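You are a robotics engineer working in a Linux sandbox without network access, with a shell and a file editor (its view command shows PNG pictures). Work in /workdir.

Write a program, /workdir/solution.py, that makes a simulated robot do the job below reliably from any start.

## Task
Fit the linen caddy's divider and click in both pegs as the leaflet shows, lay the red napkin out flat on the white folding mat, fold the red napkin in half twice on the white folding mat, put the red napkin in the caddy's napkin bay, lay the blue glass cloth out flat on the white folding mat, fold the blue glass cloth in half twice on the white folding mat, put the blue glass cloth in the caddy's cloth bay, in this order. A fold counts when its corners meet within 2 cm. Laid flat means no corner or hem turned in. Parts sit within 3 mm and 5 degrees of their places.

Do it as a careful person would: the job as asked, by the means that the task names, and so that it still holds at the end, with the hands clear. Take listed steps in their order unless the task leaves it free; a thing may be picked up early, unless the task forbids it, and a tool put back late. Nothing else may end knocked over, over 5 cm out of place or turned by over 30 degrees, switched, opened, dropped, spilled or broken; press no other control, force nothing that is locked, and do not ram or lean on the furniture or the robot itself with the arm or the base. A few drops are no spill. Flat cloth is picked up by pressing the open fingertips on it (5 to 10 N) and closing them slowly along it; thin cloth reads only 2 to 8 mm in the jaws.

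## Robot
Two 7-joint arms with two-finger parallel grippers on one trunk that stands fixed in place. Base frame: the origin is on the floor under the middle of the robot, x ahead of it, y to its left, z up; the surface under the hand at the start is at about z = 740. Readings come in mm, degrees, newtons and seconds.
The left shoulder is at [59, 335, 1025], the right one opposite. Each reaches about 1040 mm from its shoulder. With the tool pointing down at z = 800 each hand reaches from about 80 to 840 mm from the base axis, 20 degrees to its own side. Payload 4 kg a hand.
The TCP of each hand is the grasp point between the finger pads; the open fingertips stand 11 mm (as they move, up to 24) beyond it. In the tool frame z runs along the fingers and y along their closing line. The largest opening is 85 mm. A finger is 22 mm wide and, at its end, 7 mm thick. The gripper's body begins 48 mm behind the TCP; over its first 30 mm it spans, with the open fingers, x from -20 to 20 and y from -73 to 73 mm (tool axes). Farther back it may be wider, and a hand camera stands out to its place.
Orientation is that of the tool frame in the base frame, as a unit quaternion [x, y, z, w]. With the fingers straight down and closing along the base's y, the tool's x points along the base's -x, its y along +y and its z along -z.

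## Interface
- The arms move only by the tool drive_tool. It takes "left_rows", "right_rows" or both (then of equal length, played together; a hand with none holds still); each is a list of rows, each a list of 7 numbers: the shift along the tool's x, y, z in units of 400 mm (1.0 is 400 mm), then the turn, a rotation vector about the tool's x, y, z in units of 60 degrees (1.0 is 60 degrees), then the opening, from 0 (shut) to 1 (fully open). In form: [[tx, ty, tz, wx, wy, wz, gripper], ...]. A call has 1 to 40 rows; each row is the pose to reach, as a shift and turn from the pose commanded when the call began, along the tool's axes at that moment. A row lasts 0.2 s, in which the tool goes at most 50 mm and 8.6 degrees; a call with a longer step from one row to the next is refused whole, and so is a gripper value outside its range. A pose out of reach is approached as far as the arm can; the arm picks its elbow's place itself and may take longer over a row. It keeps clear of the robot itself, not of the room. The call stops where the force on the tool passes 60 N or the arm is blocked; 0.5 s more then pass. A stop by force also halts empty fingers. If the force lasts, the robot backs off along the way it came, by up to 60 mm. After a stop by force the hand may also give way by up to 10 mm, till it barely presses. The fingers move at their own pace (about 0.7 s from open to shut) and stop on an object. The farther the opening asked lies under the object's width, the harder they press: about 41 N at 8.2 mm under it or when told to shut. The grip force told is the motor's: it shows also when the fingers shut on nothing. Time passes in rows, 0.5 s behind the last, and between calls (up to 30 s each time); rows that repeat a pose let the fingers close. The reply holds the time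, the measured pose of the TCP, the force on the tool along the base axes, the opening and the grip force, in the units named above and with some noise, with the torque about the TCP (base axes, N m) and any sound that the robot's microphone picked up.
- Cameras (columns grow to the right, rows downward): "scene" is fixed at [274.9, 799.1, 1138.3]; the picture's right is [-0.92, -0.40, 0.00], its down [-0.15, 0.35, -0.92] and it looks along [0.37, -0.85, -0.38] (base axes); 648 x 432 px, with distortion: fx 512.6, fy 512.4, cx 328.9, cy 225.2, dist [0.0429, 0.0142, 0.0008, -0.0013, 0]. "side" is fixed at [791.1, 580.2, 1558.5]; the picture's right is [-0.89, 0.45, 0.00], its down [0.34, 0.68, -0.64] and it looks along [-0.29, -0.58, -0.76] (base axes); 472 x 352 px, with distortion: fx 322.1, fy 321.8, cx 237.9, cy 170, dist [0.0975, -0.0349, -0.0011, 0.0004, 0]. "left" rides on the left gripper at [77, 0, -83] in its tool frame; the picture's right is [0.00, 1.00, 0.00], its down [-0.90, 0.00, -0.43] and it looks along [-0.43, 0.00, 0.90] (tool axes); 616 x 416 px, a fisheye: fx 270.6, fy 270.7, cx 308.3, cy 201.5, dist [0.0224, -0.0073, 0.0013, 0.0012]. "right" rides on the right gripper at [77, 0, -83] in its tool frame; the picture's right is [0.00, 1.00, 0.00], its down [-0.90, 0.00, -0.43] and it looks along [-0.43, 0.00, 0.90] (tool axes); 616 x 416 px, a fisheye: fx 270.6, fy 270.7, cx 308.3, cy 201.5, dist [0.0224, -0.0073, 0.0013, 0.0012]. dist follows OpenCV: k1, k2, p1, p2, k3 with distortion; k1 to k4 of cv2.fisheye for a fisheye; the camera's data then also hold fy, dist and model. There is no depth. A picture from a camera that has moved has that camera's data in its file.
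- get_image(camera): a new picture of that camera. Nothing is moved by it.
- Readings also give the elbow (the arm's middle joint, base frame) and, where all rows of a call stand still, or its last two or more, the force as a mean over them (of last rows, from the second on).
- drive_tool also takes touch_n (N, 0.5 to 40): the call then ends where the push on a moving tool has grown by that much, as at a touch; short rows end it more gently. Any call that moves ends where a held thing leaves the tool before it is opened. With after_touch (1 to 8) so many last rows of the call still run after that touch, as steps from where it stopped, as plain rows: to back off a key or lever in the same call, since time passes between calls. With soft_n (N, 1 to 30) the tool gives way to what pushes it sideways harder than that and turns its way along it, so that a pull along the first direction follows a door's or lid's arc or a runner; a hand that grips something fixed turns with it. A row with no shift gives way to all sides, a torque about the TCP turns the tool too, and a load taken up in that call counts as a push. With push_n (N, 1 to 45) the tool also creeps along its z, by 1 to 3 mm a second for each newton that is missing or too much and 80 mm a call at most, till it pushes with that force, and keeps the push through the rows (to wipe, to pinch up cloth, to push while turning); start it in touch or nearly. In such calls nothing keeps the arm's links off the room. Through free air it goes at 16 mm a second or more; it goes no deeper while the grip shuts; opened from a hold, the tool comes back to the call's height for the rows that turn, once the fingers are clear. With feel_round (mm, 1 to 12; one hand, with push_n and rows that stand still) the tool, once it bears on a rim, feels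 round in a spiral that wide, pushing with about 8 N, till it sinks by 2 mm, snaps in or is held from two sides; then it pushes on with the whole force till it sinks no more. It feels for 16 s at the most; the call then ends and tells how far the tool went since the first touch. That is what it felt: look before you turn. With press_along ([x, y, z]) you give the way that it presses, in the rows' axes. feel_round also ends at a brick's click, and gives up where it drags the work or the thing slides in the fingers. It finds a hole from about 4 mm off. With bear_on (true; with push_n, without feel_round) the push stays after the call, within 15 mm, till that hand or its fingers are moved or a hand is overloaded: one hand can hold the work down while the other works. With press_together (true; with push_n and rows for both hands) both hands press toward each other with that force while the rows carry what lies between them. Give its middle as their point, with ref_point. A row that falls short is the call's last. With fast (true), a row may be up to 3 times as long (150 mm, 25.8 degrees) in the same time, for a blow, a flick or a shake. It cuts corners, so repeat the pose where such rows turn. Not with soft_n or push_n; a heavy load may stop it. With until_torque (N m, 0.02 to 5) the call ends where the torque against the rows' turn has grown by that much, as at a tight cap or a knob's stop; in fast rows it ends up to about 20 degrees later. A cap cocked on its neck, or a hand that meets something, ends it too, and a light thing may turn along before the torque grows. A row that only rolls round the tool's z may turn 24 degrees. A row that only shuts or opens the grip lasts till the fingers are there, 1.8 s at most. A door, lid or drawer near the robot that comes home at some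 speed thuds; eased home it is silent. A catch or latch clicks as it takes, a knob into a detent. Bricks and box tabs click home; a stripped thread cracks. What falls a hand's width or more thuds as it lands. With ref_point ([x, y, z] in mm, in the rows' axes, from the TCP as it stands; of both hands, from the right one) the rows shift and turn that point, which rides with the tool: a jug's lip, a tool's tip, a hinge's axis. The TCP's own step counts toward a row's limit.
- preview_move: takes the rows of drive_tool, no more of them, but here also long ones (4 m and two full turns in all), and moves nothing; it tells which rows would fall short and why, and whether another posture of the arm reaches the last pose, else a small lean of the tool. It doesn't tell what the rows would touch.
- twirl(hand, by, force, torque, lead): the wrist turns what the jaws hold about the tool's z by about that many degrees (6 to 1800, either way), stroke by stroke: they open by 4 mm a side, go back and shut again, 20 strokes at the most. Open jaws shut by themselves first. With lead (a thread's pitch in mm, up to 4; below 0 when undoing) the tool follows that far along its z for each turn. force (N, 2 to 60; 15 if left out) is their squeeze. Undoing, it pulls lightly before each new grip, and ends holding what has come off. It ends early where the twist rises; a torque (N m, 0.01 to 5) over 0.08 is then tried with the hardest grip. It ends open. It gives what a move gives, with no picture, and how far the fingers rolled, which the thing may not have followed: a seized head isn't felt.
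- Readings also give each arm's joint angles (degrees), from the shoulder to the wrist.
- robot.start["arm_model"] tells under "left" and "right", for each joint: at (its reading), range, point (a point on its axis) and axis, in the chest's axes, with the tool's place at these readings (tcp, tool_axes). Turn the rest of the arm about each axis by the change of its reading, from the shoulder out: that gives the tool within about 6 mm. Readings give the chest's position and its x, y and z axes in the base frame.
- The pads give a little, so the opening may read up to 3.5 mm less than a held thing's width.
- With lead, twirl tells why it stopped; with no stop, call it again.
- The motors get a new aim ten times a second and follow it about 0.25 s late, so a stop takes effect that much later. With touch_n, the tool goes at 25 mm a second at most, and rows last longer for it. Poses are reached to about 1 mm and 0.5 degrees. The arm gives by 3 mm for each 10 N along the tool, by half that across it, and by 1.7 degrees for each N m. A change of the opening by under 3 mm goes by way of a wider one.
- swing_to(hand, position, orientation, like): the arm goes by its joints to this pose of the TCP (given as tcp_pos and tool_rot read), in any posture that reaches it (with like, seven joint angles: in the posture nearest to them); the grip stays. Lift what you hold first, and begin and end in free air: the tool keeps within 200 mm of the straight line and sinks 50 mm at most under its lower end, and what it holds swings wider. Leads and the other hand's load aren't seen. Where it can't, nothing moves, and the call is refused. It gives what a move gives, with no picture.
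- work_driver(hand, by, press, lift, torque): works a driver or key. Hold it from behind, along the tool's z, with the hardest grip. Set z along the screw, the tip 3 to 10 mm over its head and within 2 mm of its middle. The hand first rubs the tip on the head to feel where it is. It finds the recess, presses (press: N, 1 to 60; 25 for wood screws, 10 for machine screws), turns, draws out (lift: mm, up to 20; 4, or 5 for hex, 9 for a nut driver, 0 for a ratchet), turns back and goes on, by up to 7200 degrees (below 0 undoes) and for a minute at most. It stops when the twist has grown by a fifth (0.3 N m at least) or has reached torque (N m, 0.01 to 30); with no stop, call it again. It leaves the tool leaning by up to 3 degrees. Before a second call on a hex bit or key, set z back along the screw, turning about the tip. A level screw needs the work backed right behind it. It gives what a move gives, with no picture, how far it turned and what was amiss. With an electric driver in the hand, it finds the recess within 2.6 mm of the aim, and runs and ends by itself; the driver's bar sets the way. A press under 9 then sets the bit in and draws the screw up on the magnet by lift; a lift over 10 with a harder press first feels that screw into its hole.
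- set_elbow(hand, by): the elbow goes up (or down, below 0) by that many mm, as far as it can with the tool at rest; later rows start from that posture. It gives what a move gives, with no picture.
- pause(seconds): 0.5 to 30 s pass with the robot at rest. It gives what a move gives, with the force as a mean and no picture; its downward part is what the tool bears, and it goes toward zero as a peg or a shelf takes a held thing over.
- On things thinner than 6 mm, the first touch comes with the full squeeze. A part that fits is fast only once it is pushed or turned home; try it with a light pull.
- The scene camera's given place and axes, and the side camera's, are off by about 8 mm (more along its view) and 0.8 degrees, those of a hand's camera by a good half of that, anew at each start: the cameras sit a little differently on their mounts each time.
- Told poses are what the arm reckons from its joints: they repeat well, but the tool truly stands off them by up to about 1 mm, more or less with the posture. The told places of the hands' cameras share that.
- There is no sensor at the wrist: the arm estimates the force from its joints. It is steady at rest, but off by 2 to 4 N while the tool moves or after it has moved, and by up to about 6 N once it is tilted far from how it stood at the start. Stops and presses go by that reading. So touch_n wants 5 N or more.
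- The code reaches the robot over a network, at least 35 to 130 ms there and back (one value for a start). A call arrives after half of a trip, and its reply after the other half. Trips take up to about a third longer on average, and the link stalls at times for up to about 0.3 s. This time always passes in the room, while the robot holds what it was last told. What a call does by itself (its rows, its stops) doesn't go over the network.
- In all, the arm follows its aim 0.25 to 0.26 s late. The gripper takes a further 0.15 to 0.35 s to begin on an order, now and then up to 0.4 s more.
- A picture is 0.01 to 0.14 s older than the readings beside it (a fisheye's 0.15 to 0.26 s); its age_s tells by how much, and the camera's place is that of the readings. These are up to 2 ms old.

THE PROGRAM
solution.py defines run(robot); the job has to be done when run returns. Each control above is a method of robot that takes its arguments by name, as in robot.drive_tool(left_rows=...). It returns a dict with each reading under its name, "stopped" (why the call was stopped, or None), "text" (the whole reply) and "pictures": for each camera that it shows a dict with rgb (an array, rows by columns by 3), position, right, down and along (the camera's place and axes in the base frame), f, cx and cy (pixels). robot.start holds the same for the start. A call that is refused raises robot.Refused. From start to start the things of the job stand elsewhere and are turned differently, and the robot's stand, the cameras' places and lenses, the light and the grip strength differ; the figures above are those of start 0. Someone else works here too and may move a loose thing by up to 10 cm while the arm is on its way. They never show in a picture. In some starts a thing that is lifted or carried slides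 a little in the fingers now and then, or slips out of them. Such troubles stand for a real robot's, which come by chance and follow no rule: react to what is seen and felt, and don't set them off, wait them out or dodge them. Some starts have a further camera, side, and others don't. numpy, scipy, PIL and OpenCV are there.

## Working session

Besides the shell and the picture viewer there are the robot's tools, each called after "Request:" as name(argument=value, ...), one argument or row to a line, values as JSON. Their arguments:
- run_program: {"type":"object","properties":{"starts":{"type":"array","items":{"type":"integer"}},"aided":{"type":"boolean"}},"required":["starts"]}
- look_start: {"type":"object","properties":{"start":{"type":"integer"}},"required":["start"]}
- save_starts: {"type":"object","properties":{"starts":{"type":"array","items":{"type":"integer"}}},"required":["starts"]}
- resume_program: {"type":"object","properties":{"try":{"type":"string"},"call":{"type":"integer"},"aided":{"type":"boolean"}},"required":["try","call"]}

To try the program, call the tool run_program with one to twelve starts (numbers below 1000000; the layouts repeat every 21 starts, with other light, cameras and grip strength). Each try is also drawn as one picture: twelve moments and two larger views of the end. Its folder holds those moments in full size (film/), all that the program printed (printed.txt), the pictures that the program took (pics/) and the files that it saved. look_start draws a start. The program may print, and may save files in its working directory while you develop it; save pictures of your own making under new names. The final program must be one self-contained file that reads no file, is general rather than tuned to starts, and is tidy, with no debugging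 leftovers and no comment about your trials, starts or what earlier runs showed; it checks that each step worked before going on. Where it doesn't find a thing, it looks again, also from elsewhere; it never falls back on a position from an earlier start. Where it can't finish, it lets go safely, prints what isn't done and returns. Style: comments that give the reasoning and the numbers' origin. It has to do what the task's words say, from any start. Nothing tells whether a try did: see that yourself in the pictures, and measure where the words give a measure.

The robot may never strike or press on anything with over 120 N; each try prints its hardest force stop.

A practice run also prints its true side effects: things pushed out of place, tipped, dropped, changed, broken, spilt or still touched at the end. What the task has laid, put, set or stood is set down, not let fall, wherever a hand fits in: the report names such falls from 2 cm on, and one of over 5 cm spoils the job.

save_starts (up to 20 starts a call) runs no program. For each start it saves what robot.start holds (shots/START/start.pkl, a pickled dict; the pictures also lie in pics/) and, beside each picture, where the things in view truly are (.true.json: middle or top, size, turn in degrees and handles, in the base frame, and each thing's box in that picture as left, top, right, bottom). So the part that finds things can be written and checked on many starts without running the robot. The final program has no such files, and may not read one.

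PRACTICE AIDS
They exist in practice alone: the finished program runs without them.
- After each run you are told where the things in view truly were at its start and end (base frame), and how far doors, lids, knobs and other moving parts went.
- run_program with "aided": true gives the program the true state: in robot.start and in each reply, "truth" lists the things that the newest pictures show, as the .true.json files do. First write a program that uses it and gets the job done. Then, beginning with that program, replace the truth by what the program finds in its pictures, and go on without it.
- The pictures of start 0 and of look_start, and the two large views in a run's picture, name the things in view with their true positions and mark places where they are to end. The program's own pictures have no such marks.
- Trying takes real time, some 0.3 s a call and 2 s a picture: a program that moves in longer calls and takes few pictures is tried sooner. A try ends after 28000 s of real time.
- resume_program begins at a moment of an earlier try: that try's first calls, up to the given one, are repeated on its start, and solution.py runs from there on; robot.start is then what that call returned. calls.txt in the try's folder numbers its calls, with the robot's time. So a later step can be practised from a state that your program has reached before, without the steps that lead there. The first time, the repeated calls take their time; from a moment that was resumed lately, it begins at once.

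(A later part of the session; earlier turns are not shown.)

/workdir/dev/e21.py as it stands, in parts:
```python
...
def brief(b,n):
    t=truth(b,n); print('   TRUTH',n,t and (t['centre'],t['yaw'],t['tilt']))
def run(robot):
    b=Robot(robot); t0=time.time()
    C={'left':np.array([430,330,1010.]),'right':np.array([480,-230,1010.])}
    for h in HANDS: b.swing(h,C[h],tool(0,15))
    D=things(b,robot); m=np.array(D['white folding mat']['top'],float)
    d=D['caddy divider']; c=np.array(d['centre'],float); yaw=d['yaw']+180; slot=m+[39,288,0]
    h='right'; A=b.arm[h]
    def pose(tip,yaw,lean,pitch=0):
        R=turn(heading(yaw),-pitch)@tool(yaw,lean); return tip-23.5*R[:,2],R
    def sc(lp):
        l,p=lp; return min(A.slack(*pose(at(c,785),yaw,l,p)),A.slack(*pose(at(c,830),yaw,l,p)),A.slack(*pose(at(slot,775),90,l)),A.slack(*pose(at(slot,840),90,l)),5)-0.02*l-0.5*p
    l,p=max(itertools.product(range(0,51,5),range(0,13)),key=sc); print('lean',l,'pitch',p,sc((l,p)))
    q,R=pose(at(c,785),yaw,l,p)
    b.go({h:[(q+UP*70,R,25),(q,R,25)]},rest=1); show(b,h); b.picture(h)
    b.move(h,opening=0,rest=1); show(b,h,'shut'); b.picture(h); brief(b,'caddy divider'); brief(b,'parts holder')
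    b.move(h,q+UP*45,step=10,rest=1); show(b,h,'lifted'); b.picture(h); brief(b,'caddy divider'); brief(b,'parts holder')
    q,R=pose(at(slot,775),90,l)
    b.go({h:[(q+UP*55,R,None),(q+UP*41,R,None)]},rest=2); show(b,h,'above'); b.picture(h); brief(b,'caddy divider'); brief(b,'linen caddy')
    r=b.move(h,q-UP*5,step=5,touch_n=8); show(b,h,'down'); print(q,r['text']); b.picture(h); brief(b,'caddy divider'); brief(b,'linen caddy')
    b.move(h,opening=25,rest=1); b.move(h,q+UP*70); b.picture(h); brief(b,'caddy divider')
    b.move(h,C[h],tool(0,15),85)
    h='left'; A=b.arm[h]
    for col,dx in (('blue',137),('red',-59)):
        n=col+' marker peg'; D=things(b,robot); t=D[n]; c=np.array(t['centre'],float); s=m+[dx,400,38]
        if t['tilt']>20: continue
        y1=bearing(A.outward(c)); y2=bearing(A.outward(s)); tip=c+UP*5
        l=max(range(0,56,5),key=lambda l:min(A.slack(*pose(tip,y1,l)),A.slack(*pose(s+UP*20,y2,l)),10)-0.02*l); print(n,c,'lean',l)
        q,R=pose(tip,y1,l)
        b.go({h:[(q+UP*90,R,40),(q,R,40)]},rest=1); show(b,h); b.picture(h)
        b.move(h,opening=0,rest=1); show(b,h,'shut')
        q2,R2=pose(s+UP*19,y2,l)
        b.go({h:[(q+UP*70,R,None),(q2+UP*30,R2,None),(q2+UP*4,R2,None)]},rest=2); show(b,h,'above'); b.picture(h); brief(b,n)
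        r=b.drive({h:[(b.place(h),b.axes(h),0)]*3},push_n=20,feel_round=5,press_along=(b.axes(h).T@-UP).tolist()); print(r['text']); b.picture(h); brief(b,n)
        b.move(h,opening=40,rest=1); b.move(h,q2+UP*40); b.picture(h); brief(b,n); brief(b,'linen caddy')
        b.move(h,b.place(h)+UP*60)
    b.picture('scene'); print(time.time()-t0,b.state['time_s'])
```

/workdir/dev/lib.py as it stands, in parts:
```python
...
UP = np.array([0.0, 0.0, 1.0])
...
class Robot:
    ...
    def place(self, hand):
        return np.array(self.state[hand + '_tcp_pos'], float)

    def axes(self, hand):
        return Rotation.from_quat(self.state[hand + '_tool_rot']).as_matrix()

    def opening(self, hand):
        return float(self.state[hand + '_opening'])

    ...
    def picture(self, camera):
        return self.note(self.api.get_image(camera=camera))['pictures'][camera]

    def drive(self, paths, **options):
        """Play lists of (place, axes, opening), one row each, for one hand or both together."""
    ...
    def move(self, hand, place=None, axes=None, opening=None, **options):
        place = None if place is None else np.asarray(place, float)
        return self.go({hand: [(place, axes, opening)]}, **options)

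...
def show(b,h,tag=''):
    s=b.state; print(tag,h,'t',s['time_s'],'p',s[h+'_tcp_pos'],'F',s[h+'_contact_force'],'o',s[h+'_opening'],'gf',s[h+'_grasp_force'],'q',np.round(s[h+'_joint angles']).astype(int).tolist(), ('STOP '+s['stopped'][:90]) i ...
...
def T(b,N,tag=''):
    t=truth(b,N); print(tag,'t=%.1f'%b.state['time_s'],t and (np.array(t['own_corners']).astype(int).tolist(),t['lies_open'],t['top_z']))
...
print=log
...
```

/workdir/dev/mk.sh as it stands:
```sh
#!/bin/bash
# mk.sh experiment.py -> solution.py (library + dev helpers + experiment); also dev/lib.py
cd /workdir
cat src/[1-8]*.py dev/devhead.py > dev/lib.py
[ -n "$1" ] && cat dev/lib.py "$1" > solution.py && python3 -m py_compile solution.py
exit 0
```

View /workdir/view/a.png

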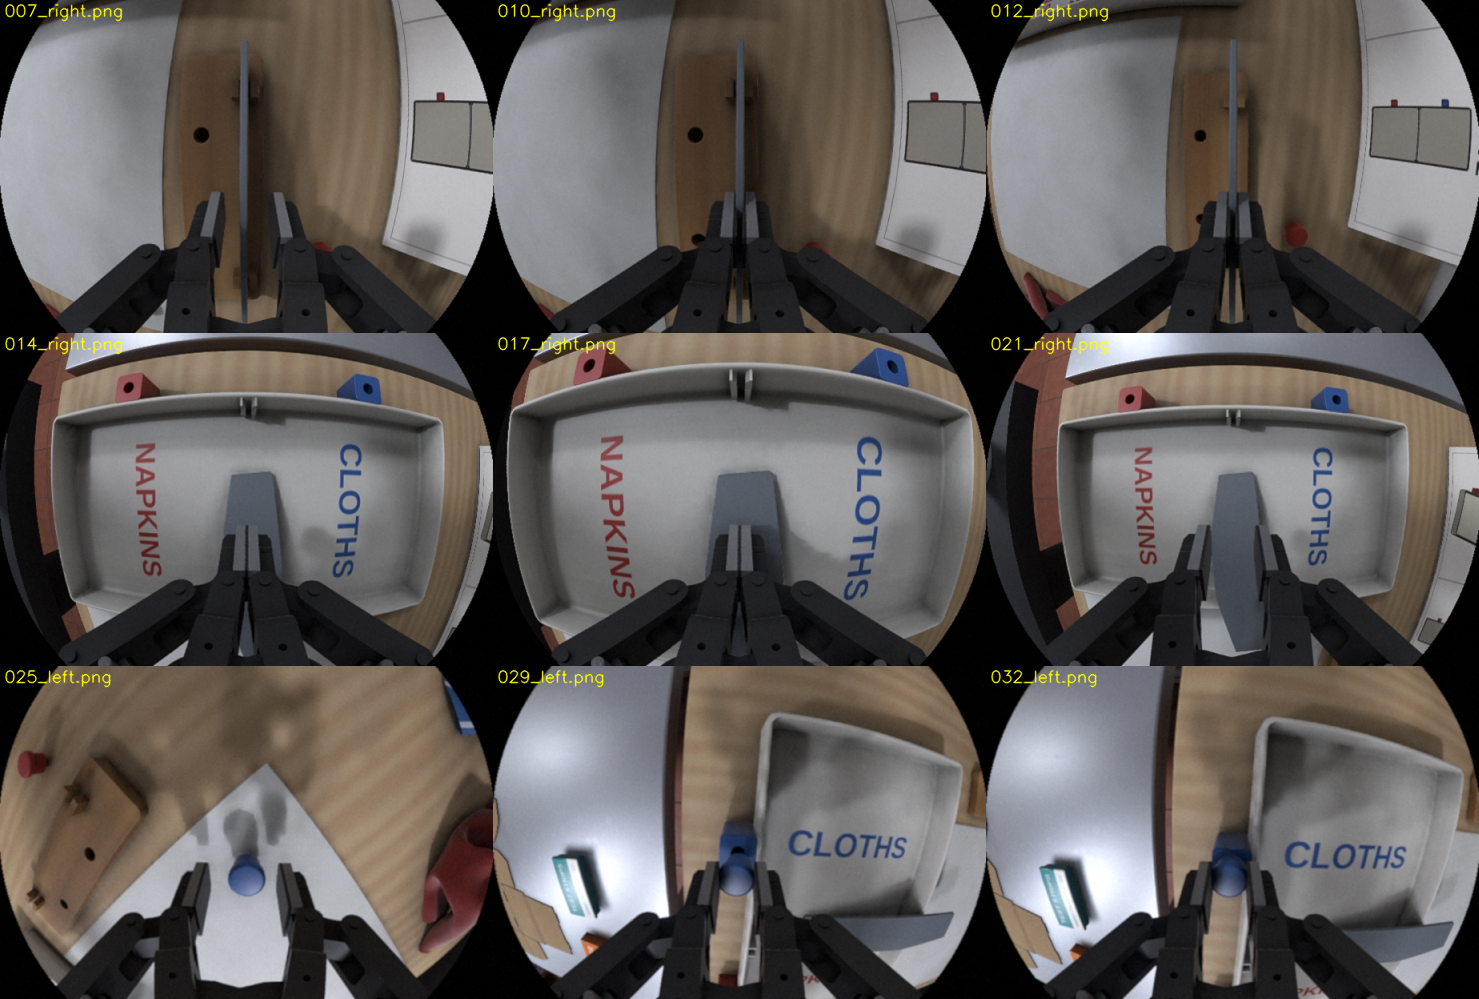

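```bash
cd /workdir; python3 - <<'E'
s=open('dev/e21.py').read()
s=s.replace("m+[39,288,0]","m+[39,288.5,0]").replace("(('blue',137),('red',-59))","(('blue',139),('red',-61))")
s=s.replace("r=b.move(h,q-UP*5,step=5,touch_n=8); show(b,h,'down'); print(q,r['text'])","r=b.drive({h:[(b.place(h),b.axes(h),0)]*3},push_n=12,feel_round=3,press_along=(b.axes(h).T@-UP).tolist()) if b.opening(h)>2 else {}; show(b,h,'down'); print(q,[(k,v) for k,v in r.items() if 'went' in k or 'heard' in k])")
s=s.replace("print(r['text'])","show(b,h,'in'); print([(k,v) for k,v in r.items() if 'went' in k or 'heard' in k])")
s=s.replace("(q+UP*41,R,None)","(q+UP*40,R,None)").replace(",5)-0.02*l-0.5*p",",-3)-0.02*l-0.5*p")
s=s.replace("(q2+UP*4,R2,None)]},rest=2); show(b,h,'above'); b.picture(h); brief(b,n)","(q2+UP*4,R2,None)]},rest=2); show(b,h,'above'); b.picture(h); brief(b,n)\n        if b.opening(h)<5: b.move(h,b.place(h)+UP*80); continue")
s=s.replace("b.picture(h); brief(b,'caddy divider'); brief(b,'parts holder')","").replace("show(b,h); b.picture(h)","")
open('dev/e21.py','w').write(s)
E
dev/mk.sh dev/e21.py
```

```text
(no output)
```

Request:
run_program(
  starts=[0,3,4,6,7,8,10,12],
  aided=true,
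)

```text
start 0: the program ran to its end; ended at 98 s after 37 calls; force stops 0; side effects: none; picture: runs/026_start0/film.png
truly, at the start (base frame, mm): caddy divider middle [737.0, -29.0, 779.0], turned -86.0 degrees; red marker peg middle [802.0, -79.0, 754.0], turned -17.0 degrees; blue marker peg middle [627.0, -157.0, 756.0], turned 151.0 degrees; red napkin middle [448.0, -328.0, 759.0], its own corners [[470.0, -340.0, 741.0], [373.0, -248.0, 741.0], [367.0, -292.0, 741.0], [442.0, -376.0, 741.0]], 25% lying open; white folding mat top [498.0, -35.0, 742.0], turned 90.0 degrees; caddy's napkin bay top [439.0, 253.0, 744.0], turned 90.0 degrees; blue glass cloth middle [591.0, -462.0, 762.0], its own corners [[521.0, -461.0, 743.0], [561.0, -524.0, 741.0], [643.0, -514.0, 741.0], [577.0, -440.0, 741.0]], 23% lying open; caddy's cloth bay top [635.0, 253.0, 744.0], turned 90.0 degrees; linen caddy middle [537.0, 266.0, 760.0], turned 0.0 degrees; parts holder middle [720.0, -30.0, 754.0], turned -86.0 degrees
truly, at the end (base frame, mm): caddy divider middle [533.0, 249.0, 769.0], turned -91.0 degrees; red marker peg middle [434.0, 362.0, 786.0], turned 15.0 degrees; blue marker peg middle [635.0, 361.0, 787.0], turned -166.0 degrees; red napkin middle [448.0, -328.0, 759.0], its own corners [[470.0, -340.0, 741.0], [373.0, -248.0, 741.0], [367.0, -292.0, 741.0], [442.0, -376.0, 741.0]], 25% lying open; white folding mat top [498.0, -35.0, 742.0], turned 90.0 degrees; caddy's napkin bay top [435.0, 250.0, 744.0], turned 89.0 degrees; blue glass cloth middle [591.0, -462.0, 762.0], its own corners [[521.0, -461.0, 743.0], [561.0, -524.0, 741.0], [643.0, -514.0, 741.0], [577.0, -440.0, 741.0]], 23% lying open; caddy's cloth bay top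 [631.0, 249.0, 744.0], turned 89.0 degrees; linen caddy middle [533.0, 262.0, 760.0], turned -1.0 degrees; descaler carton middle [439.0, 540.0, 749.0], turned -4.0 degrees; test strip case middle [564.0, 545.0, 748.0], turned 5.0 degrees; brown mailer right inner wall middle [462.0, 652.0, 741.0], turned to 0.0 degrees (shut 90.0, open 0.0); brown mailer right wall top middle [462.0, 689.0, 741.0], turned to 0.0 degrees (shut 90.0, open 0.0); brown mailer right outer wall middle [462.0, 727.0, 741.0], turned to -0.0 degrees (shut 90.0, open 0.0); parts holder middle [720.0, -30.0, 754.0], turned -86.0 degrees; brown mailer right front ear middle [375.0, 741.0, 741.0], turned to -0.0 degrees (shut 90.0, open 0.0)
truly, parts that move: brown mailer right inner wall turns from 90 (shut) to 0 (open) degrees: 0 at the start, 0 to 0 on the way, 0 at the end; brown mailer right wall top turns from 90 (shut) to 0 (open) degrees: 0 at the start, 0 to 0 on the way, 0 at the end; brown mailer right lid wing turns from 90 (shut) to 0 (open) degrees: 0 at the start, 0 to 0 on the way, 0 at the end; brown mailer right back ear turns from 90 (shut) to 0 (open) degrees: 0 at the start, 0 to 0 on the way, 0 at the end; brown mailer right outer wall turns from 90 (shut) to 0 (open) degrees: -0 at the start, -0 to -0 on the way, -0 at the end; brown mailer right front ear turns from 90 (shut) to 0 (open) degrees: -0 at the start, -0 to -0 on the way, -0 at the end

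start 3: the program ran to its end; ended at 87 s after 37 calls; force stops 0; side effects: none; picture: runs/026_start3/film.png
truly, at the start (base frame, mm): caddy divider middle [685.0, -76.0, 779.0], turned -94.0 degrees; red marker peg middle [747.0, -62.0, 754.0], turned 161.0 degrees; blue marker peg middle [669.0, 115.0, 754.0], turned 66.0 degrees; red napkin middle [398.0, -328.0, 759.0], its own corners [[420.0, -340.0, 741.0], [323.0, -248.0, 741.0], [317.0, -292.0, 741.0], [392.0, -376.0, 741.0]], 25% lying open; white folding mat top [448.0, -35.0, 742.0], turned 90.0 degrees; caddy's napkin bay top [389.0, 253.0, 744.0], turned 90.0 degrees; blue glass cloth middle [541.0, -462.0, 762.0], its own corners [[471.0, -461.0, 743.0], [511.0, -524.0, 741.0], [593.0, -514.0, 741.0], [527.0, -440.0, 741.0]], 23% lying open; caddy's cloth bay top [585.0, 253.0, 744.0], turned 90.0 degrees; linen caddy middle [487.0, 266.0, 760.0], turned 0.0 degrees; parts holder middle [668.0, -74.0, 754.0], turned -94.0 degrees; leaflet middle [884.0, -2.0, 873.0], turned -89.0 degrees
truly, at the end (base frame, mm): caddy divider middle [486.0, 254.0, 769.0], turned -91.0 degrees; red marker peg middle [388.0, 365.0, 786.0], turned -163.0 degrees; blue marker peg middle [587.0, 363.0, 786.0], turned 88.0 degrees; red napkin middle [398.0, -328.0, 759.0], its own corners [[420.0, -340.0, 741.0], [323.0, -248.0, 741.0], [317.0, -292.0, 741.0], [392.0, -376.0, 741.0]], 25% lying open; white folding mat top [448.0, -35.0, 742.0], turned 90.0 degrees; caddy's napkin bay top [389.0, 254.0, 744.0], turned 89.0 degrees; blue glass cloth middle [541.0, -462.0, 762.0], its own corners [[471.0, -461.0, 743.0], [511.0, -524.0, 741.0], [593.0, -514.0, 741.0], [527.0, -440.0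, 741.0]], 23% lying open; caddy's cloth bay top [585.0, 252.0, 744.0], turned 89.0 degrees; linen caddy middle [487.0, 265.0, 760.0], turned -1.0 degrees; descaler carton middle [389.0, 540.0, 749.0], turned -4.0 degrees; test strip case middle [514.0, 545.0, 748.0], turned 5.0 degrees; brown mailer right inner wall middle [412.0, 652.0, 741.0], turned to 0.0 degrees (shut 90.0, open 0.0); parts holder middle [668.0, -74.0, 754.0], turned -94.0 degrees; brown mailer right wall top middle [412.0, 689.0, 741.0], turned to 0.0 degrees (shut 90.0, open 0.0); brown mailer right outer wall middle [412.0, 727.0, 741.0], turned to -0.0 degrees (shut 90.0, open 0.0); brown mailer right front ear middle [325.0, 741.0, 741.0], turned to -0.0 degrees (shut 90.0, open 0.0)
truly, parts that move: brown mailer right inner wall turns from 90 (shut) to 0 (open) degrees: 0 at the start, 0 to 0 on the way, 0 at the end; brown mailer right wall top turns from 90 (shut) to 0 (open) degrees: 0 at the start, 0 to 0 on the way, 0 at the end; brown mailer right lid wing turns from 90 (shut) to 0 (open) degrees: 0 at the start, 0 to 0 on the way, 0 at the end; brown mailer right back ear turns from 90 (shut) to 0 (open) degrees: 0 at the start, 0 to 0 on the way, 0 at the end; brown mailer right outer wall turns from 90 (shut) to 0 (open) degrees: -0 at the start, -0 to -0 on the way, -0 at the end; brown mailer right front ear turns from 90 (shut) to 0 (open) degrees: -0 at the start, -0 to -0 on the way, -0 at the end

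start 4: the program ran to its end; ended at 79 s after 32 calls; force stops 0; side effects: none; picture: runs/026_start4/film.png
truly, at the start (base frame, mm): caddy divider middle [725.0, -135.0, 779.0], turned -90.0 degrees; red marker peg middle [612.0, -267.0, 756.0], turned 0.0 degrees; blue marker peg middle [779.0, 4.0, 754.0], turned -92.0 degrees; red napkin middle [448.0, -428.0, 759.0], its own corners [[470.0, -440.0, 741.0], [373.0, -348.0, 741.0], [367.0, -392.0, 741.0], [442.0, -476.0, 741.0]], 25% lying open; white folding mat top [498.0, -135.0, 742.0], turned 90.0 degrees; caddy's napkin bay top [439.0, 153.0, 744.0], turned 90.0 degrees; blue glass cloth middle [591.0, -562.0, 762.0], its own corners [[521.0, -561.0, 743.0], [561.0, -624.0, 741.0], [643.0, -614.0, 741.0], [577.0, -540.0, 741.0]], 23% lying open; caddy's cloth bay top [635.0, 153.0, 744.0], turned 90.0 degrees; brown mailer right inner wall middle [462.0, 552.0, 741.0], turned to 0.0 degrees (shut 90.0, open 0.0); descaler carton middle [439.0, 440.0, 749.0], turned -4.0 degrees; test strip case middle [564.0, 445.0, 748.0], turned 5.0 degrees; brown mailer right wall top middle [462.0, 589.0, 741.0], turned to 0.0 degrees (shut 90.0, open 0.0); brown mailer right outer wall middle [462.0, 627.0, 741.0], turned to -0.0 degrees (shut 90.0, open 0.0); brown mailer right back ear middle [549.0, 641.0, 741.0], turned to 0.0 degrees (shut 90.0, open 0.0); brown mailer right front ear middle [375.0, 641.0, 741.0], turned to -0.0 degrees (shut 90.0, open 0.0); brown mailer right lid wing middle [637.0, 648.0, 741.0], turned to 0.0 degrees (shut 90.0, open 0.0)
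truly, at the end (base frame, mm): caddy divider middle [534.0, 153.0, 769.0], turned -90.0 degrees; red marker peg middle [612.0, -267.0, 756.0], turned 0.0 degrees; blue marker peg middle [635.0, 265.0, 786.0], turned -74.0 degrees; red napkin middle [448.0, -428.0, 759.0], its own corners [[470.0, -440.0, 741.0], [373.0, -348.0, 741.0], [367.0, -392.0, 741.0], [442.0, -476.0, 741.0]], 25% lying open; white folding mat top [498.0, -135.0, 742.0], turned 90.0 degrees; caddy's napkin bay top [436.0, 154.0, 744.0], turned 90.0 degrees; blue glass cloth middle [591.0, -562.0, 762.0], its own corners [[521.0, -561.0, 743.0], [561.0, -624.0, 741.0], [643.0, -614.0, 741.0], [577.0, -540.0, 741.0]], 23% lying open; caddy's cloth bay top [632.0, 154.0, 744.0], turned 90.0 degrees; parts holder middle [708.0, -135.0, 754.0], turned -90.0 degrees; leaflet middle [932.0, -40.0, 873.0], turned -95.0 degrees; linen caddy middle [534.0, 167.0, 760.0], turned 0.0 degrees
truly, parts that move: brown mailer right inner wall turns from 90 (shut) to 0 (open) degrees: 0 at the start, 0 to 0 on the way, 0 at the end; brown mailer right wall top turns from 90 (shut) to 0 (open) degrees: 0 at the start, 0 to 0 on the way, 0 at the end; brown mailer right outer wall turns from 90 (shut) to 0 (open) degrees: -0 at the start, -0 to -0 on the way, -0 at the end; brown mailer right back ear turns from 90 (shut) to 0 (open) degrees: 0 at the start, 0 to 0 on the way, 0 at the end; brown mailer right front ear turns from 90 (shut) to 0 (open) degrees: -0 at the start, -0 to -0 on the way, -0 at the end; brown mailer right lid wing turns from 90 (shut) to 0 (open) degrees: 0 at the start, 0 to 0 on the way, 0 at the end

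start 6: the program ran to its end; ended at 76 s after 37 calls; force stops 0; side effects: none; picture: runs/026_start6/film.png
truly, at the start (base frame, mm): caddy divider middle [720.0, -19.0, 779.0], turned -89.0 degrees; red marker peg middle [789.0, 12.0, 754.0], turned 161.0 degrees; blue marker peg middle [796.0, -65.0, 754.0], turned -132.0 degrees; red napkin middle [448.0, -328.0, 759.0], its own corners [[470.0, -340.0, 741.0], [373.0, -248.0, 741.0], [367.0, -292.0, 741.0], [442.0, -376.0, 741.0]], 25% lying open; white folding mat top [498.0, -35.0, 742.0], turned 90.0 degrees; caddy's napkin bay top [439.0, 253.0, 744.0], turned 90.0 degrees; blue glass cloth middle [591.0, -462.0, 762.0], its own corners [[521.0, -461.0, 743.0], [561.0, -524.0, 741.0], [643.0, -514.0, 741.0], [577.0, -440.0, 741.0]], 23% lying open; caddy's cloth bay top [635.0, 253.0, 744.0], turned 90.0 degrees; linen caddy middle [537.0, 266.0, 760.0], turned 0.0 degrees; parts holder middle [703.0, -19.0, 754.0], turned -89.0 degrees
truly, at the end (base frame, mm): caddy divider middle [537.0, 254.0, 769.0], turned -90.0 degrees; red marker peg middle [438.0, 363.0, 787.0], turned -170.0 degrees; blue marker peg middle [637.0, 365.0, 786.0], turned -100.0 degrees; red napkin middle [448.0, -328.0, 759.0], its own corners [[470.0, -340.0, 741.0], [373.0, -248.0, 741.0], [367.0, -292.0, 741.0], [442.0, -376.0, 741.0]], 25% lying open; white folding mat top [498.0, -35.0, 742.0], turned 90.0 degrees; caddy's napkin bay top [439.0, 253.0, 744.0], turned 90.0 degrees; blue glass cloth middle [591.0, -462.0, 762.0], its own corners [[521.0, -461.0, 743.0], [561.0, -524.0, 741.0], [643.0, -514.0, 741.0], [577.0, -440.0, 741.0]], 23% lying open; caddy's cloth bay top [635.0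, 254.0, 744.0], turned 90.0 degrees; linen caddy middle [537.0, 266.0, 760.0], turned 0.0 degrees; descaler carton middle [439.0, 540.0, 749.0], turned -4.0 degrees; test strip case middle [564.0, 545.0, 748.0], turned 5.0 degrees; brown mailer right inner wall middle [462.0, 652.0, 741.0], turned to 0.0 degrees (shut 90.0, open 0.0); brown mailer right wall top middle [462.0, 689.0, 741.0], turned to 0.0 degrees (shut 90.0, open 0.0); parts holder middle [703.0, -19.0, 754.0], turned -89.0 degrees; brown mailer right outer wall middle [462.0, 727.0, 741.0], turned to -0.0 degrees (shut 90.0, open 0.0); brown mailer right front ear middle [375.0, 741.0, 741.0], turned to -0.0 degrees (shut 90.0, open 0.0)
truly, parts that move: brown mailer right inner wall turns from 90 (shut) to 0 (open) degrees: 0 at the start, 0 to 0 on the way, 0 at the end; brown mailer right wall top turns from 90 (shut) to 0 (open) degrees: 0 at the start, 0 to 0 on the way, 0 at the end; brown mailer right lid wing turns from 90 (shut) to 0 (open) degrees: 0 at the start, 0 to 0 on the way, 0 at the end; brown mailer right back ear turns from 90 (shut) to 0 (open) degrees: 0 at the start, 0 to 0 on the way, 0 at the end; brown mailer right outer wall turns from 90 (shut) to 0 (open) degrees: -0 at the start, -0 to -0 on the way, -0 at the end; brown mailer right front ear turns from 90 (shut) to 0 (open) degrees: -0 at the start, -0 to -0 on the way, -0 at the end

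start 7: the program ran to its end; ended at 69 s after 37 calls; force stops 0; side effects: none; picture: runs/026_start7/film.png
truly, at the start (base frame, mm): caddy divider middle [675.0, -35.0, 779.0], turned -90.0 degrees; red marker peg middle [725.0, -60.0, 754.0], turned -167.0 degrees; blue marker peg middle [642.0, -238.0, 754.0], turned -154.0 degrees; red napkin middle [398.0, -328.0, 759.0], its own corners [[420.0, -340.0, 741.0], [323.0, -248.0, 741.0], [317.0, -292.0, 741.0], [392.0, -376.0, 741.0]], 25% lying open; white folding mat top [448.0, -35.0, 742.0], turned 90.0 degrees; caddy's napkin bay top [389.0, 253.0, 744.0], turned 90.0 degrees; blue glass cloth middle [541.0, -462.0, 762.0], its own corners [[471.0, -461.0, 743.0], [511.0, -524.0, 741.0], [593.0, -514.0, 741.0], [527.0, -440.0, 741.0]], 23% lying open; caddy's cloth bay top [585.0, 253.0, 744.0], turned 90.0 degrees; linen caddy middle [487.0, 266.0, 760.0], turned 0.0 degrees; parts holder middle [658.0, -35.0, 754.0], turned -90.0 degrees
truly, at the end (base frame, mm): caddy divider middle [487.0, 255.0, 769.0], turned -90.0 degrees; red marker peg middle [387.0, 364.0, 786.0], turned -130.0 degrees; blue marker peg middle [587.0, 365.0, 786.0], turned -107.0 degrees; red napkin middle [398.0, -328.0, 759.0], its own corners [[420.0, -340.0, 741.0], [323.0, -248.0, 741.0], [317.0, -292.0, 741.0], [392.0, -376.0, 741.0]], 25% lying open; white folding mat top [448.0, -35.0, 742.0], turned 90.0 degrees; caddy's napkin bay top [389.0, 253.0, 744.0], turned 90.0 degrees; blue glass cloth middle [541.0, -462.0, 762.0], its own corners [[471.0, -461.0, 743.0], [511.0, -524.0, 741.0], [593.0, -514.0, 741.0], [527.0, -440.0, 741.0]], 23% lying open; caddy's cloth bay top [585.0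, 254.0, 744.0], turned 90.0 degrees; linen caddy middle [487.0, 266.0, 760.0], turned 0.0 degrees; descaler carton middle [389.0, 540.0, 749.0], turned -4.0 degrees; test strip case middle [514.0, 545.0, 748.0], turned 5.0 degrees; brown mailer right inner wall middle [412.0, 652.0, 741.0], turned to 0.0 degrees (shut 90.0, open 0.0); brown mailer right wall top middle [412.0, 689.0, 741.0], turned to 0.0 degrees (shut 90.0, open 0.0); parts holder middle [658.0, -35.0, 754.0], turned -90.0 degrees; brown mailer right outer wall middle [412.0, 727.0, 741.0], turned to -0.0 degrees (shut 90.0, open 0.0); brown mailer right front ear middle [325.0, 741.0, 741.0], turned to -0.0 degrees (shut 90.0, open 0.0)
truly, parts that move: brown mailer right inner wall turns from 90 (shut) to 0 (open) degrees: 0 at the start, 0 to 0 on the way, 0 at the end; brown mailer right wall top turns from 90 (shut) to 0 (open) degrees: 0 at the start, 0 to 0 on the way, 0 at the end; brown mailer right lid wing turns from 90 (shut) to 0 (open) degrees: 0 at the start, 0 to 0 on the way, 0 at the end; brown mailer right back ear turns from 90 (shut) to 0 (open) degrees: 0 at the start, 0 to 0 on the way, 0 at the end; brown mailer right outer wall turns from 90 (shut) to 0 (open) degrees: -0 at the start, -0 to -0 on the way, -0 at the end; brown mailer right front ear turns from 90 (shut) to 0 (open) degrees: -0 at the start, -0 to -0 on the way, -0 at the end

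start 8: the program ran to its end; ended at 104 s after 37 calls; force stops 0; side effects: none; picture: runs/026_start8/film.png
truly, at the start (base frame, mm): caddy divider middle [718.0, -96.0, 779.0], turned -89.0 degrees; red marker peg middle [721.0, -231.0, 754.0], turned 170.0 degrees; blue marker peg middle [798.0, -93.0, 754.0], turned -102.0 degrees; red napkin middle [448.0, -378.0, 759.0], its own corners [[470.0, -390.0, 741.0], [373.0, -298.0, 741.0], [367.0, -342.0, 741.0], [442.0, -426.0, 741.0]], 25% lying open; white folding mat top [498.0, -85.0, 742.0], turned 90.0 degrees; caddy's napkin bay top [439.0, 203.0, 744.0], turned 90.0 degrees; blue glass cloth middle [591.0, -512.0, 762.0], its own corners [[521.0, -511.0, 743.0], [561.0, -574.0, 741.0], [643.0, -564.0, 741.0], [577.0, -490.0, 741.0]], 23% lying open; caddy's cloth bay top [635.0, 203.0, 744.0], turned 90.0 degrees; linen caddy middle [537.0, 216.0, 760.0], turned 0.0 degrees
truly, at the end (base frame, mm): caddy divider middle [536.0, 204.0, 769.0], turned -90.0 degrees; red marker peg middle [403.0, 376.0, 748.0], turned -17.0 degrees; blue marker peg middle [635.0, 315.0, 787.0], turned -78.0 degrees; red napkin middle [448.0, -378.0, 759.0], its own corners [[470.0, -390.0, 741.0], [373.0, -298.0, 741.0], [367.0, -342.0, 741.0], [442.0, -426.0, 741.0]], 25% lying open; white folding mat top [498.0, -85.0, 742.0], turned 90.0 degrees; caddy's napkin bay top [437.0, 204.0, 744.0], turned 90.0 degrees; blue glass cloth middle [591.0, -512.0, 762.0], its own corners [[521.0, -511.0, 743.0], [561.0, -574.0, 741.0], [643.0, -564.0, 741.0], [577.0, -490.0, 741.0]], 23% lying open; caddy's cloth bay top [633.0, 203.0, 744.0], turned 90.0 degrees; linen caddy middle [535.0,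 216.0, 760.0], turned 0.0 degrees; descaler carton middle [439.0, 490.0, 749.0], turned -4.0 degrees; test strip case middle [564.0, 495.0, 748.0], turned 5.0 degrees; brown mailer right inner wall middle [462.0, 602.0, 741.0], turned to 0.0 degrees (shut 90.0, open 0.0); brown mailer right wall top middle [462.0, 639.0, 741.0], turned to 0.0 degrees (shut 90.0, open 0.0); parts holder middle [701.0, -97.0, 754.0], turned -89.0 degrees; brown mailer right outer wall middle [462.0, 677.0, 741.0], turned to -0.0 degrees (shut 90.0, open 0.0); brown mailer right front ear middle [375.0, 691.0, 741.0], turned to -0.0 degrees (shut 90.0, open 0.0)
truly, parts that move: brown mailer right inner wall turns from 90 (shut) to 0 (open) degrees: 0 at the start, 0 to 0 on the way, 0 at the end; brown mailer right wall top turns from 90 (shut) to 0 (open) degrees: 0 at the start, 0 to 0 on the way, 0 at the end; brown mailer right outer wall turns from 90 (shut) to 0 (open) degrees: -0 at the start, -0 to -0 on the way, -0 at the end; brown mailer right lid wing turns from 90 (shut) to 0 (open) degrees: 0 at the start, 0 to 0 on the way, 0 at the end; brown mailer right back ear turns from 90 (shut) to 0 (open) degrees: 0 at the start, 0 to 0 on the way, 0 at the end; brown mailer right front ear turns from 90 (shut) to 0 (open) degrees: -0 at the start, -0 to -0 on the way, -0 at the end

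start 10: the program ran to its end; ended at 64 s after 32 calls; force stops 0; side effects: none; picture: runs/026_start10/film.png
truly, at the start (base frame, mm): caddy divider middle [820.0, -142.0, 779.0], turned -88.0 degrees; red marker peg middle [867.0, -1.0, 754.0], turned -16.0 degrees; blue marker peg middle [627.0, -163.0, 756.0], turned 10.0 degrees; red napkin middle [548.0, -378.0, 759.0], its own corners [[570.0, -390.0, 741.0], [473.0, -298.0, 741.0], [467.0, -342.0, 741.0], [542.0, -426.0, 741.0]], 25% lying open; white folding mat top [598.0, -85.0, 742.0], turned 90.0 degrees; caddy's napkin bay top [539.0, 203.0, 744.0], turned 90.0 degrees; blue glass cloth middle [691.0, -511.0, 762.0], its own corners [[621.0, -511.0, 743.0], [661.0, -574.0, 741.0], [743.0, -564.0, 741.0], [677.0, -490.0, 741.0]], 23% lying open; caddy's cloth bay top [735.0, 203.0, 744.0], turned 90.0 degrees; linen caddy middle [637.0, 216.0, 760.0], turned 0.0 degrees
truly, at the end (base frame, mm): caddy divider middle [638.0, 204.0, 769.0], turned -90.0 degrees; red marker peg middle [896.0, -3.0, 750.0], turned 151.0 degrees; blue marker peg middle [737.0, 315.0, 786.0], turned 49.0 degrees; red napkin middle [548.0, -378.0, 759.0], its own corners [[570.0, -390.0, 741.0], [473.0, -298.0, 741.0], [467.0, -342.0, 741.0], [542.0, -426.0, 741.0]], 25% lying open; white folding mat top [598.0, -85.0, 742.0], turned 90.0 degrees; caddy's napkin bay top [539.0, 203.0, 744.0], turned 90.0 degrees; blue glass cloth middle [691.0, -511.0, 762.0], its own corners [[621.0, -511.0, 743.0], [661.0, -574.0, 741.0], [743.0, -564.0, 741.0], [677.0, -490.0, 741.0]], 23% lying open; caddy's cloth bay top [735.0, 203.0, 744.0], turned 90.0 degrees; linen caddy middle [637.0, 216.0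, 760.0], turned 0.0 degrees; descaler carton middle [539.0, 490.0, 749.0], turned -4.0 degrees; test strip case middle [664.0, 495.0, 748.0], turned 5.0 degrees; brown mailer right inner wall middle [562.0, 602.0, 741.0], turned to 0.0 degrees (shut 90.0, open 0.0); brown mailer right wall top middle [562.0, 639.0, 741.0], turned to 0.0 degrees (shut 90.0, open 0.0); brown mailer right outer wall middle [562.0, 677.0, 741.0], turned to -0.0 degrees (shut 90.0, open 0.0); brown mailer right front ear middle [475.0, 691.0, 741.0], turned to -0.0 degrees (shut 90.0, open 0.0); brown mailer right back ear middle [649.0, 691.0, 741.0], turned to 0.0 degrees (shut 90.0, open 0.0)
truly, parts that move: brown mailer right inner wall turns from 90 (shut) to 0 (open) degrees: 0 at the start, 0 to 0 on the way, 0 at the end; brown mailer right wall top turns from 90 (shut) to 0 (open) degrees: 0 at the start, 0 to 0 on the way, 0 at the end; brown mailer right lid wing turns from 90 (shut) to 0 (open) degrees: 0 at the start, 0 to 0 on the way, 0 at the end; brown mailer right back ear turns from 90 (shut) to 0 (open) degrees: 0 at the start, 0 to 0 on the way, 0 at the end; brown mailer right outer wall turns from 90 (shut) to 0 (open) degrees: -0 at the start, -0 to -0 on the way, -0 at the end; brown mailer right front ear turns from 90 (shut) to 0 (open) degrees: -0 at the start, -0 to -0 on the way, -0 at the end

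start 12: the program ran to its end; ended at 59 s after 32 calls; force stops 0; side effects: none; picture: runs/026_start12/film.png
truly, at the start (base frame, mm): caddy divider middle [625.0, -135.0, 779.0], turned -90.0 degrees; red marker peg middle [664.0, -152.0, 754.0], turned 131.0 degrees; blue marker peg middle [619.0, -276.0, 754.0], turned -166.0 degrees; red napkin middle [348.0, -428.0, 759.0], its own corners [[370.0, -440.0, 741.0], [273.0, -348.0, 741.0], [267.0, -392.0, 741.0], [342.0, -476.0, 741.0]], 25% lying open; white folding mat top [398.0, -135.0, 742.0], turned 90.0 degrees; caddy's napkin bay top [339.0, 153.0, 744.0], turned 90.0 degrees; blue glass cloth middle [491.0, -562.0, 762.0], its own corners [[421.0, -561.0, 743.0], [461.0, -624.0, 741.0], [543.0, -614.0, 741.0], [477.0, -540.0, 741.0]], 23% lying open; caddy's cloth bay top [535.0, 153.0, 744.0], turned 90.0 degrees; linen caddy middle [437.0, 166.0, 760.0], turned 0.0 degrees; parts holder middle [608.0, -135.0, 754.0], turned -90.0 degrees
truly, at the end (base frame, mm): caddy divider middle [440.0, 149.0, 769.0], turned -92.0 degrees; red marker peg middle [343.0, 262.0, 787.0], turned 161.0 degrees; blue marker peg middle [619.0, -276.0, 754.0], turned -166.0 degrees; red napkin middle [348.0, -428.0, 759.0], its own corners [[370.0, -440.0, 741.0], [273.0, -348.0, 741.0], [267.0, -392.0, 741.0], [342.0, -476.0, 741.0]], 25% lying open; white folding mat top [398.0, -135.0, 742.0], turned 90.0 degrees; caddy's napkin bay top [342.0, 152.0, 744.0], turned 88.0 degrees; blue glass cloth middle [491.0, -562.0, 762.0], its own corners [[421.0, -561.0, 743.0], [461.0, -624.0, 741.0], [543.0, -614.0, 741.0], [477.0, -540.0, 741.0]], 23% lying open; caddy's cloth bay top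 [538.0, 147.0, 744.0], turned 88.0 degrees; linen caddy middle [440.0, 162.0, 760.0], turned -2.0 degrees; descaler carton middle [339.0, 440.0, 749.0], turned -4.0 degrees; test strip case middle [464.0, 445.0, 748.0], turned 5.0 degrees; parts holder middle [608.0, -135.0, 754.0], turned -90.0 degrees; brown mailer right inner wall middle [362.0, 552.0, 741.0], turned to 0.0 degrees (shut 90.0, open 0.0); brown mailer right wall top middle [362.0, 589.0, 741.0], turned to 0.0 degrees (shut 90.0, open 0.0); brown mailer right outer wall middle [362.0, 627.0, 741.0], turned to -0.0 degrees (shut 90.0, open 0.0); brown mailer right front ear middle [275.0, 641.0, 741.0], turned to -0.0 degrees (shut 90.0, open 0.0)
truly, parts that move: brown mailer right inner wall turns from 90 (shut) to 0 (open) degrees: 0 at the start, 0 to 0 on the way, 0 at the end; brown mailer right wall top turns from 90 (shut) to 0 (open) degrees: 0 at the start, 0 to 0 on the way, 0 at the end; brown mailer right outer wall turns from 90 (shut) to 0 (open) degrees: -0 at the start, -0 to -0 on the way, -0 at the end; brown mailer right back ear turns from 90 (shut) to 0 (open) degrees: 0 at the start, 0 to 0 on the way, 0 at the end; brown mailer right lid wing turns from 90 (shut) to 0 (open) degrees: 0 at the start, 0 to 0 on the way, 0 at the end; brown mailer right front ear turns from 90 (shut) to 0 (open) degrees: -0 at the start, -0 to -0 on the way, -0 at the end
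```

```bash
cd /workdir; for s in 0 3 4 6 7 8 10 12; do echo "== $s"; grep -v 'shut\|lifted\|linen' runs/026_start$s/log.txt | sed -e 's/ q \[[^]]*\]//; s/ F \[[^]]*\]//; s/stopped in row [0-9]* ([a-z]* hand): //; s/; the commanded.*//; s/it sank and bears again.*/sank/; s/the [a-z]* tool went since the first touch/went/; s/   TRUTH [a-z]* [a-z]* *[a-z]*/  T/; s/\.0//g' | cut -c1-130 | tr '\n' '|' | sed 's/|blue/\n  blue/; s/|red/\n  red/'; echo; done
```

```text
== 0
lean 15 pitch 0 -3.3|above right t 26.7 p [535.6, 247.1, 837.7] o 4.1 gf 36.9 |  T([535, 253, 808], -90, 0)|down right t 46.4 p [533.9, 244.8, 797.8] o 4.1 gf 36.8 |[537.  247.4 797.7] [('went', [-2.5, -1.9, -0.5])]|  T([534, 251, 769], -90, 1)|  T([534, 251, 769], -90, 0)
  blue marker peg [ 627. -157.  756.] lean 10|above left t 62.6 p [633.9, 364.6, 828.2] o 21.5 gf 40.9 |  T ([637, 365, 799], -166, 2)|in left t 69.9 p [633.1, 360.6, 815.6] o 21.5 gf 41.4 STOP sank|[('went', [-1.6, -3.9, -7.4]), ('heard', 'snap')]|  T ([636, 361, 787], -166, 11)|  T ([635, 360, 787], -166, 9)
  red marker peg [802. -79. 754.] lean 25|above left t 83 p [428.1, 364.4, 825.4] o 21.5 gf 40.4 |  T ([439, 366, 798], 17, 1)|SHORT ['row 3 (row 3: joint 4 at its end (1 is at the shoulder); short by 0 mm and 0 degrees)']|in left t 94.4 p [422.5, 361.1, 813.4] o 21.5 gf 40.9 STOP sank|[('went', [-6.4, -3.2, -7.7]), ('heard', 'snap')]|  T ([434, 362, 786], 15, 2)|  T ([434, 362, 786], 15, 2)|122.38575506210327 98.2|
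== 3
lean 5 pitch 0 -3.1|above right t 26.6 p [487.8, 252, 837.6] o 4.1 gf 18.8 |  T([488, 254, 807], -90, 0)|down right t 46.1 p [485.9, 252.4, 798.1] o 4.1 gf 18 |[487.  251.5 798.4] [('went', [-2, 0.5, -1.3])]|  T([486, 254, 769], -91, 1)|  T([487, 254, 769], -91, 0)
  blue marker peg [669. 115. 754.] lean 0|above left t 60.2 p [587.5, 365.8, 826.3] o 21.5 gf 21.7 |  T ([587, 365, 797], 88, 2)|in left t 65.2 p [588, 364, 816.1] o 21.5 gf 21.4 STOP sank|[('went', [0.2, -1.9, -7.5]), ('heard', 'snap')]|  T ([588, 363, 786], 88, 3)|  T ([588, 363, 786], 88, 3)
  red marker peg [747. -62. 754.] lean 15|above left t 78.1 p [383.2, 366, 825.6] o 21.5 gf 21.8 |  T ([389, 367, 798], -163, 2)|in left t 83.5 p [382.2, 363.7, 812.8] o 21.5 gf 21.6 STOP sank|[('went', [-1.5, -2.2, -8.8]), ('heard', 'snap')]|  T ([388, 365, 786], -163, 1)|  T ([388, 365, 786], -163, 1)|11345156955719 87.1|
== 4
lean 0 pitch 0 -3|above right t 26.9 p [536.7, 152.8, 837.7] o 3.9 gf 24.1 |  T([536, 153, 807], -90, 0)|down right t 46.4 p [533.2, 151.6, 798.3] o 3.9 gf 24.2 |[537.  153.5 798.5] [('went', [-4.1, -1.2, -1])]|  T([533, 153, 769], -90, 1)|  T([534, 153, 769], -90, 0)
  blue marker peg [779.   4. 754.] lean 15|above left t 61.7 p [630.7, 265.1, 826.7] o 21.6 gf 27.4 |  T ([636, 264, 799], -74, 3)|in left t 67.8 p [628.8, 266.1, 812.9] o 21.6 gf 27.8 STOP sank|[('went', [-2.4, 1.1, -8.4]), ('heard', 'snap')]|  T ([635, 265, 786], -74, 2)|  T ([635, 265, 786], -74, 1)
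  red marker peg [ 612. -267.  756.] lean 15|SHORT ['row 11 (row 11: the arm would meet the other arm; short by 13 mm and 1 degrees)']|SHORT ['row 1 (row 1: the arm would meet the other arm; short by 31 mm and 2 degrees)']|above left t 77.4 p [610, -205.8, 879.8] o 0 gf 21.4 |  T ([612, -267, 756], 0, 0)|90.92266964912415 78.5|
== 6
lean 10 pitch 0 -3.2|above right t 26.5 p [537.4, 249.8, 838.1] o 4.1 gf 18.7 |  T([537, 254, 809], -90, 0)|down right t 30.8 p [537.8, 249.2, 797.5] o 4.1 gf 19.6 STOP sank|[537.  249.4 798.1] [('went', [-0.5, -0.1, -32.4])]|  T([538, 253, 769], -90, 0)|  T([538, 253, 769], -90, 0)
  blue marker peg [796. -65. 754.] lean 20|above left t 47.2 p [628, 364.6, 823.8] o 21.6 gf 23 |  T ([636, 365, 797], -100, 0)|in left t 51.1 p [629.2, 364.5, 812.3] o 21.6 gf 22.5 STOP sank|[('went', [1.1, 0.1, -5.6]), ('heard', 'snap')]|  T ([637, 365, 786], -100, 1)|  T ([637, 365, 786], -100, 1)
  red marker peg [789.  12. 754.] lean 15|above left t 64.2 p [431.1, 364.7, 825.4] o 21.3 gf 23 |  T ([437, 367, 800], -170, 10)|in left t 71.8 p [433.3, 361.6, 812.2] o 21.6 gf 22.8 STOP sank|[('went', [1.7, -3.2, -6.8]), ('heard', 'snap')]|  T ([438, 363, 787], -170, 10)|  T ([438, 363, 787], -170, 8)|84.93914532661438 75.4|
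== 7
lean 5 pitch 0 -3.1|above right t 24.2 p [487.4, 251.5, 837.4] o 4 gf 23.9 |  T([487, 255, 808], -90, 0)|down right t 28.9 p [487.1, 251, 797.1] o 4 gf 24.3 STOP sank|[487.  251.5 798.4] [('went', [-1.1, 0.6, -33])]|  T([487, 254, 769], -90, 0)|  T([487, 254, 769], -90, 0)
  blue marker peg [ 642. -238.  754.] lean 20|above left t 44.9 p [579.8, 364.8, 825.4] o 22 gf 27.3 |  T ([587, 365, 798], -107, 1)|in left t 48.6 p [579.9, 364.9, 813] o 22 gf 28.2 STOP sank|[('went', [0.2, 0.2, -5.6]), ('heard', 'snap')]|  T ([587, 365, 786], -107, 1)|  T ([587, 365, 786], -107, 1)
  red marker peg [725. -60. 754.] lean 10|above left t 61.7 p [382, 364.2, 825.8] o 21.6 gf 27.7 |  T ([386, 364, 797], -130, 0)|in left t 65.3 p [383.1, 364.1, 814.6] o 21.6 gf 28.1 STOP sank|[('went', [0.6, -0.1, -5.2]), ('heard', 'snap')]|  T ([387, 364, 786], -130, 1)|  T ([387, 364, 786], -130, 0)|866332349777222 68.7|
== 8
lean 5 pitch 0 -3.1|above right t 26.1 p [536.4, 201.6, 838.9] o 4 gf 16.7 |  T([536, 203, 809], -90, 0)|down right t 45.8 p [536.3, 203.3, 797.3] o 4 gf 17.4 |[537.  201.5 798.4] [('went', [-1.1, 2.1, -1.7])]|  T([536, 205, 769], -90, 0)|  T([536, 204, 769], -90, 0)
  blue marker peg [798. -93. 754.] lean 25|above left t 61 p [627.3, 315.8, 823.8] o 21.5 gf 20.3 |  T ([638, 313, 801], -75, 0)|in left t 76.8 p [623.9, 319.6, 807.3] o 21.5 gf 20.3 STOP sank|[('went', [-3.9, 3.8, -9.6]), ('heard', 'snap')]|  T ([635, 315, 787], -78, 8)|  T ([635, 315, 787], -78, 7)
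  red marker peg [ 721. -231.  754.] lean 25|above left t 91.4 p [427.9, 315.7, 822.3] o 21.5 gf 21.6 |  T ([438, 312, 800], -152, 7)|SHORT ['row 3 (row 3: joint 4 at its end (1 is at the shoulder); short by 0 mm and 0 degrees)']|in left t 99.5 p [425.9, 312.8, 813.7] o 21.2 gf 20.8 |[('went', [-2.3, -3, -1.6])]|  T ([437, 308, 794], -156, 12)|  T ([403, 376, 748], -17, 71)|129.34523487091064 103.6|
== 10
lean 20 pitch 9 -7.9|above right t 26.7 p [637.5, 196.2, 835.8] o 4 gf 34.5 |  T([638, 205, 807], -90, 0)|down right t 30.9 p [637.8, 194.6, 797.7] o 4 gf 34.8 STOP sank|[637.  195.5 797.1] [('went', [-1.4, -0.1, -33.4])]|  T([638, 204, 769], -90, 0)|  T([638, 204, 769], -90, 0)
  blue marker peg [ 627. -163.  756.] lean 10|above left t 46.9 p [732.6, 315.2, 824.1] o 21.6 gf 38.9 |  T ([738, 315, 795], 50, 4)|in left t 50.2 p [732.7, 314.8, 815] o 21.6 gf 38.8 STOP sank|[('went', [-0.2, -0.3, -5.3]), ('heard', 'snap')]|  T ([738, 315, 786], 49, 4)|  T ([737, 315, 786], 49, 3)
  red marker peg [867.  -1. 754.] lean 45|above left t 62.4 p [521.2, 316.2, 819.6] o 0 gf 29 |  T ([896, -3, 750], 151, 82)|685030083656311 63.4|
== 12
lean 0 pitch 0 -3|above right t 24.1 p [436.7, 153.8, 838] o 4.1 gf 18.8 |  T([438, 155, 808], -90, 0)|down right t 28.6 p [437.5, 153.2, 798.6] o 4.1 gf 18.5 STOP sank|[437.  153.5 798.5] [('went', [-0.1, 0.1, -32.9])]|  T([438, 154, 769], -90, 1)|  T([437, 154, 769], -90, 0)
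  blue marker peg [ 619. -276.  754.] lean 20|SHORT ['row 14 (row 14: the arm would meet the other arm; short by 32 mm and 2 degrees)']|SHORT ['row 1 (row 1: the arm would meet the other arm; short by 41 mm and 3 degrees)']|above left t 40.1 p [591.3, -200.1, 887.5] o 0 gf 16.2 |  T ([619, -276, 754], -166, 0)
  red marker peg [ 664. -152.  754.] lean 10|above left t 49.1 p [332.1, 264.6, 826.2] o 21.6 gf 21.6 |  T ([337, 264, 798], 157, 1)|SHORT ['row 3 (row 3: joint 4 at its end (1 is at the shoulder); short by 0 mm and 0 degrees)']|in left t 54.1 p [337.5, 262.8, 806.1] o 21.1 gf 22.1 STOP sank|[('went', [5.6, -2.1, -13.8]), ('heard', 'snap')]|  T ([343, 262, 787], 161, 6)|SHORT ['row 1 (row 1: joint 4 at its end (1 is at the shoulder); short by 28 mm and 0 degrees)']|  T ([343, 262, 787], 161, 5)|68.7745749950409 58.6|
```

```bash
cd /workdir; grep -A4 '^red' runs/026_start10/log.txt | cut -c1-260; grep -A5 '^blue' runs/026_start8/log.txt | cut -c1-200; tail -12 runs/026_start10/calls.txt | cut -c1-200; ls runs/026_start10/film
```

```text
red marker peg [867.  -1. 754.] lean 45
shut left t 58.5 p [851.5, 5.9, 776.4] F [-1.0, 0.1, -0.1] o 0.0 gf 29.1 q [22, 67, -1, 61, 6, 7, -5] 
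above left t 62.4 p [521.2, 316.2, 819.6] F [-1.2, 1.5, 0.6] o 0.0 gf 29.0 q [-1, 39, -2, 145, -1, -49, 2] 
   TRUTH red marker peg ([896.0, -3.0, 750.0], 151.0, 82)
68.05030083656311 63.4
blue marker peg [798. -93. 754.] lean 25
shut left t 57.3 p [788.8, -87.2, 777.7] F [-0.3, -0.8, 0.6] o 21.5 gf 20.6 q [30, 75, -1, 30, 1, 51, 0] 
above left t 61.0 p [627.3, 315.8, 823.8] F [-0.6, -1.3, -0.1] o 21.5 gf 20.3 q [1, 37, 0, 107, -1, 11, 1] 
   TRUTH blue marker peg ([638.0, 313.0, 801.0], -75.0, 0)
in left t 76.8 p [623.9, 319.6, 807.3] F [-1.1, 0.5, 0.4] o 21.5 gf 20.3 q [-3, 39, -4, 110, 0, 6, 4] STOP stopped in row 3 (left hand): it sank and bears again, or is held from two sides; the comm
[('the left tool went since the first touch', [-3.9, 3.8, -9.6]), ('heard', 'snap')]
21 50.3 s get_image
22 51.9 s drive_tool
23 52.8 s drive_tool
24 52.9 s get_image
25 53.9 s drive_tool
26 54.0 s get_image
27 56.9 s drive_tool
28 58.5 s drive_tool
29 62.4 s drive_tool
30 62.5 s get_image
31 63.4 s drive_tool
32 63.5 s get_image
00_0s.png
01_8s.png
02_16s.png
03_22s.png
04_31s.png
05_38s.png
06_38s.png
07_43s.png
08_50s.png
09_62s.png
10_64s.png
11_64s.png
```

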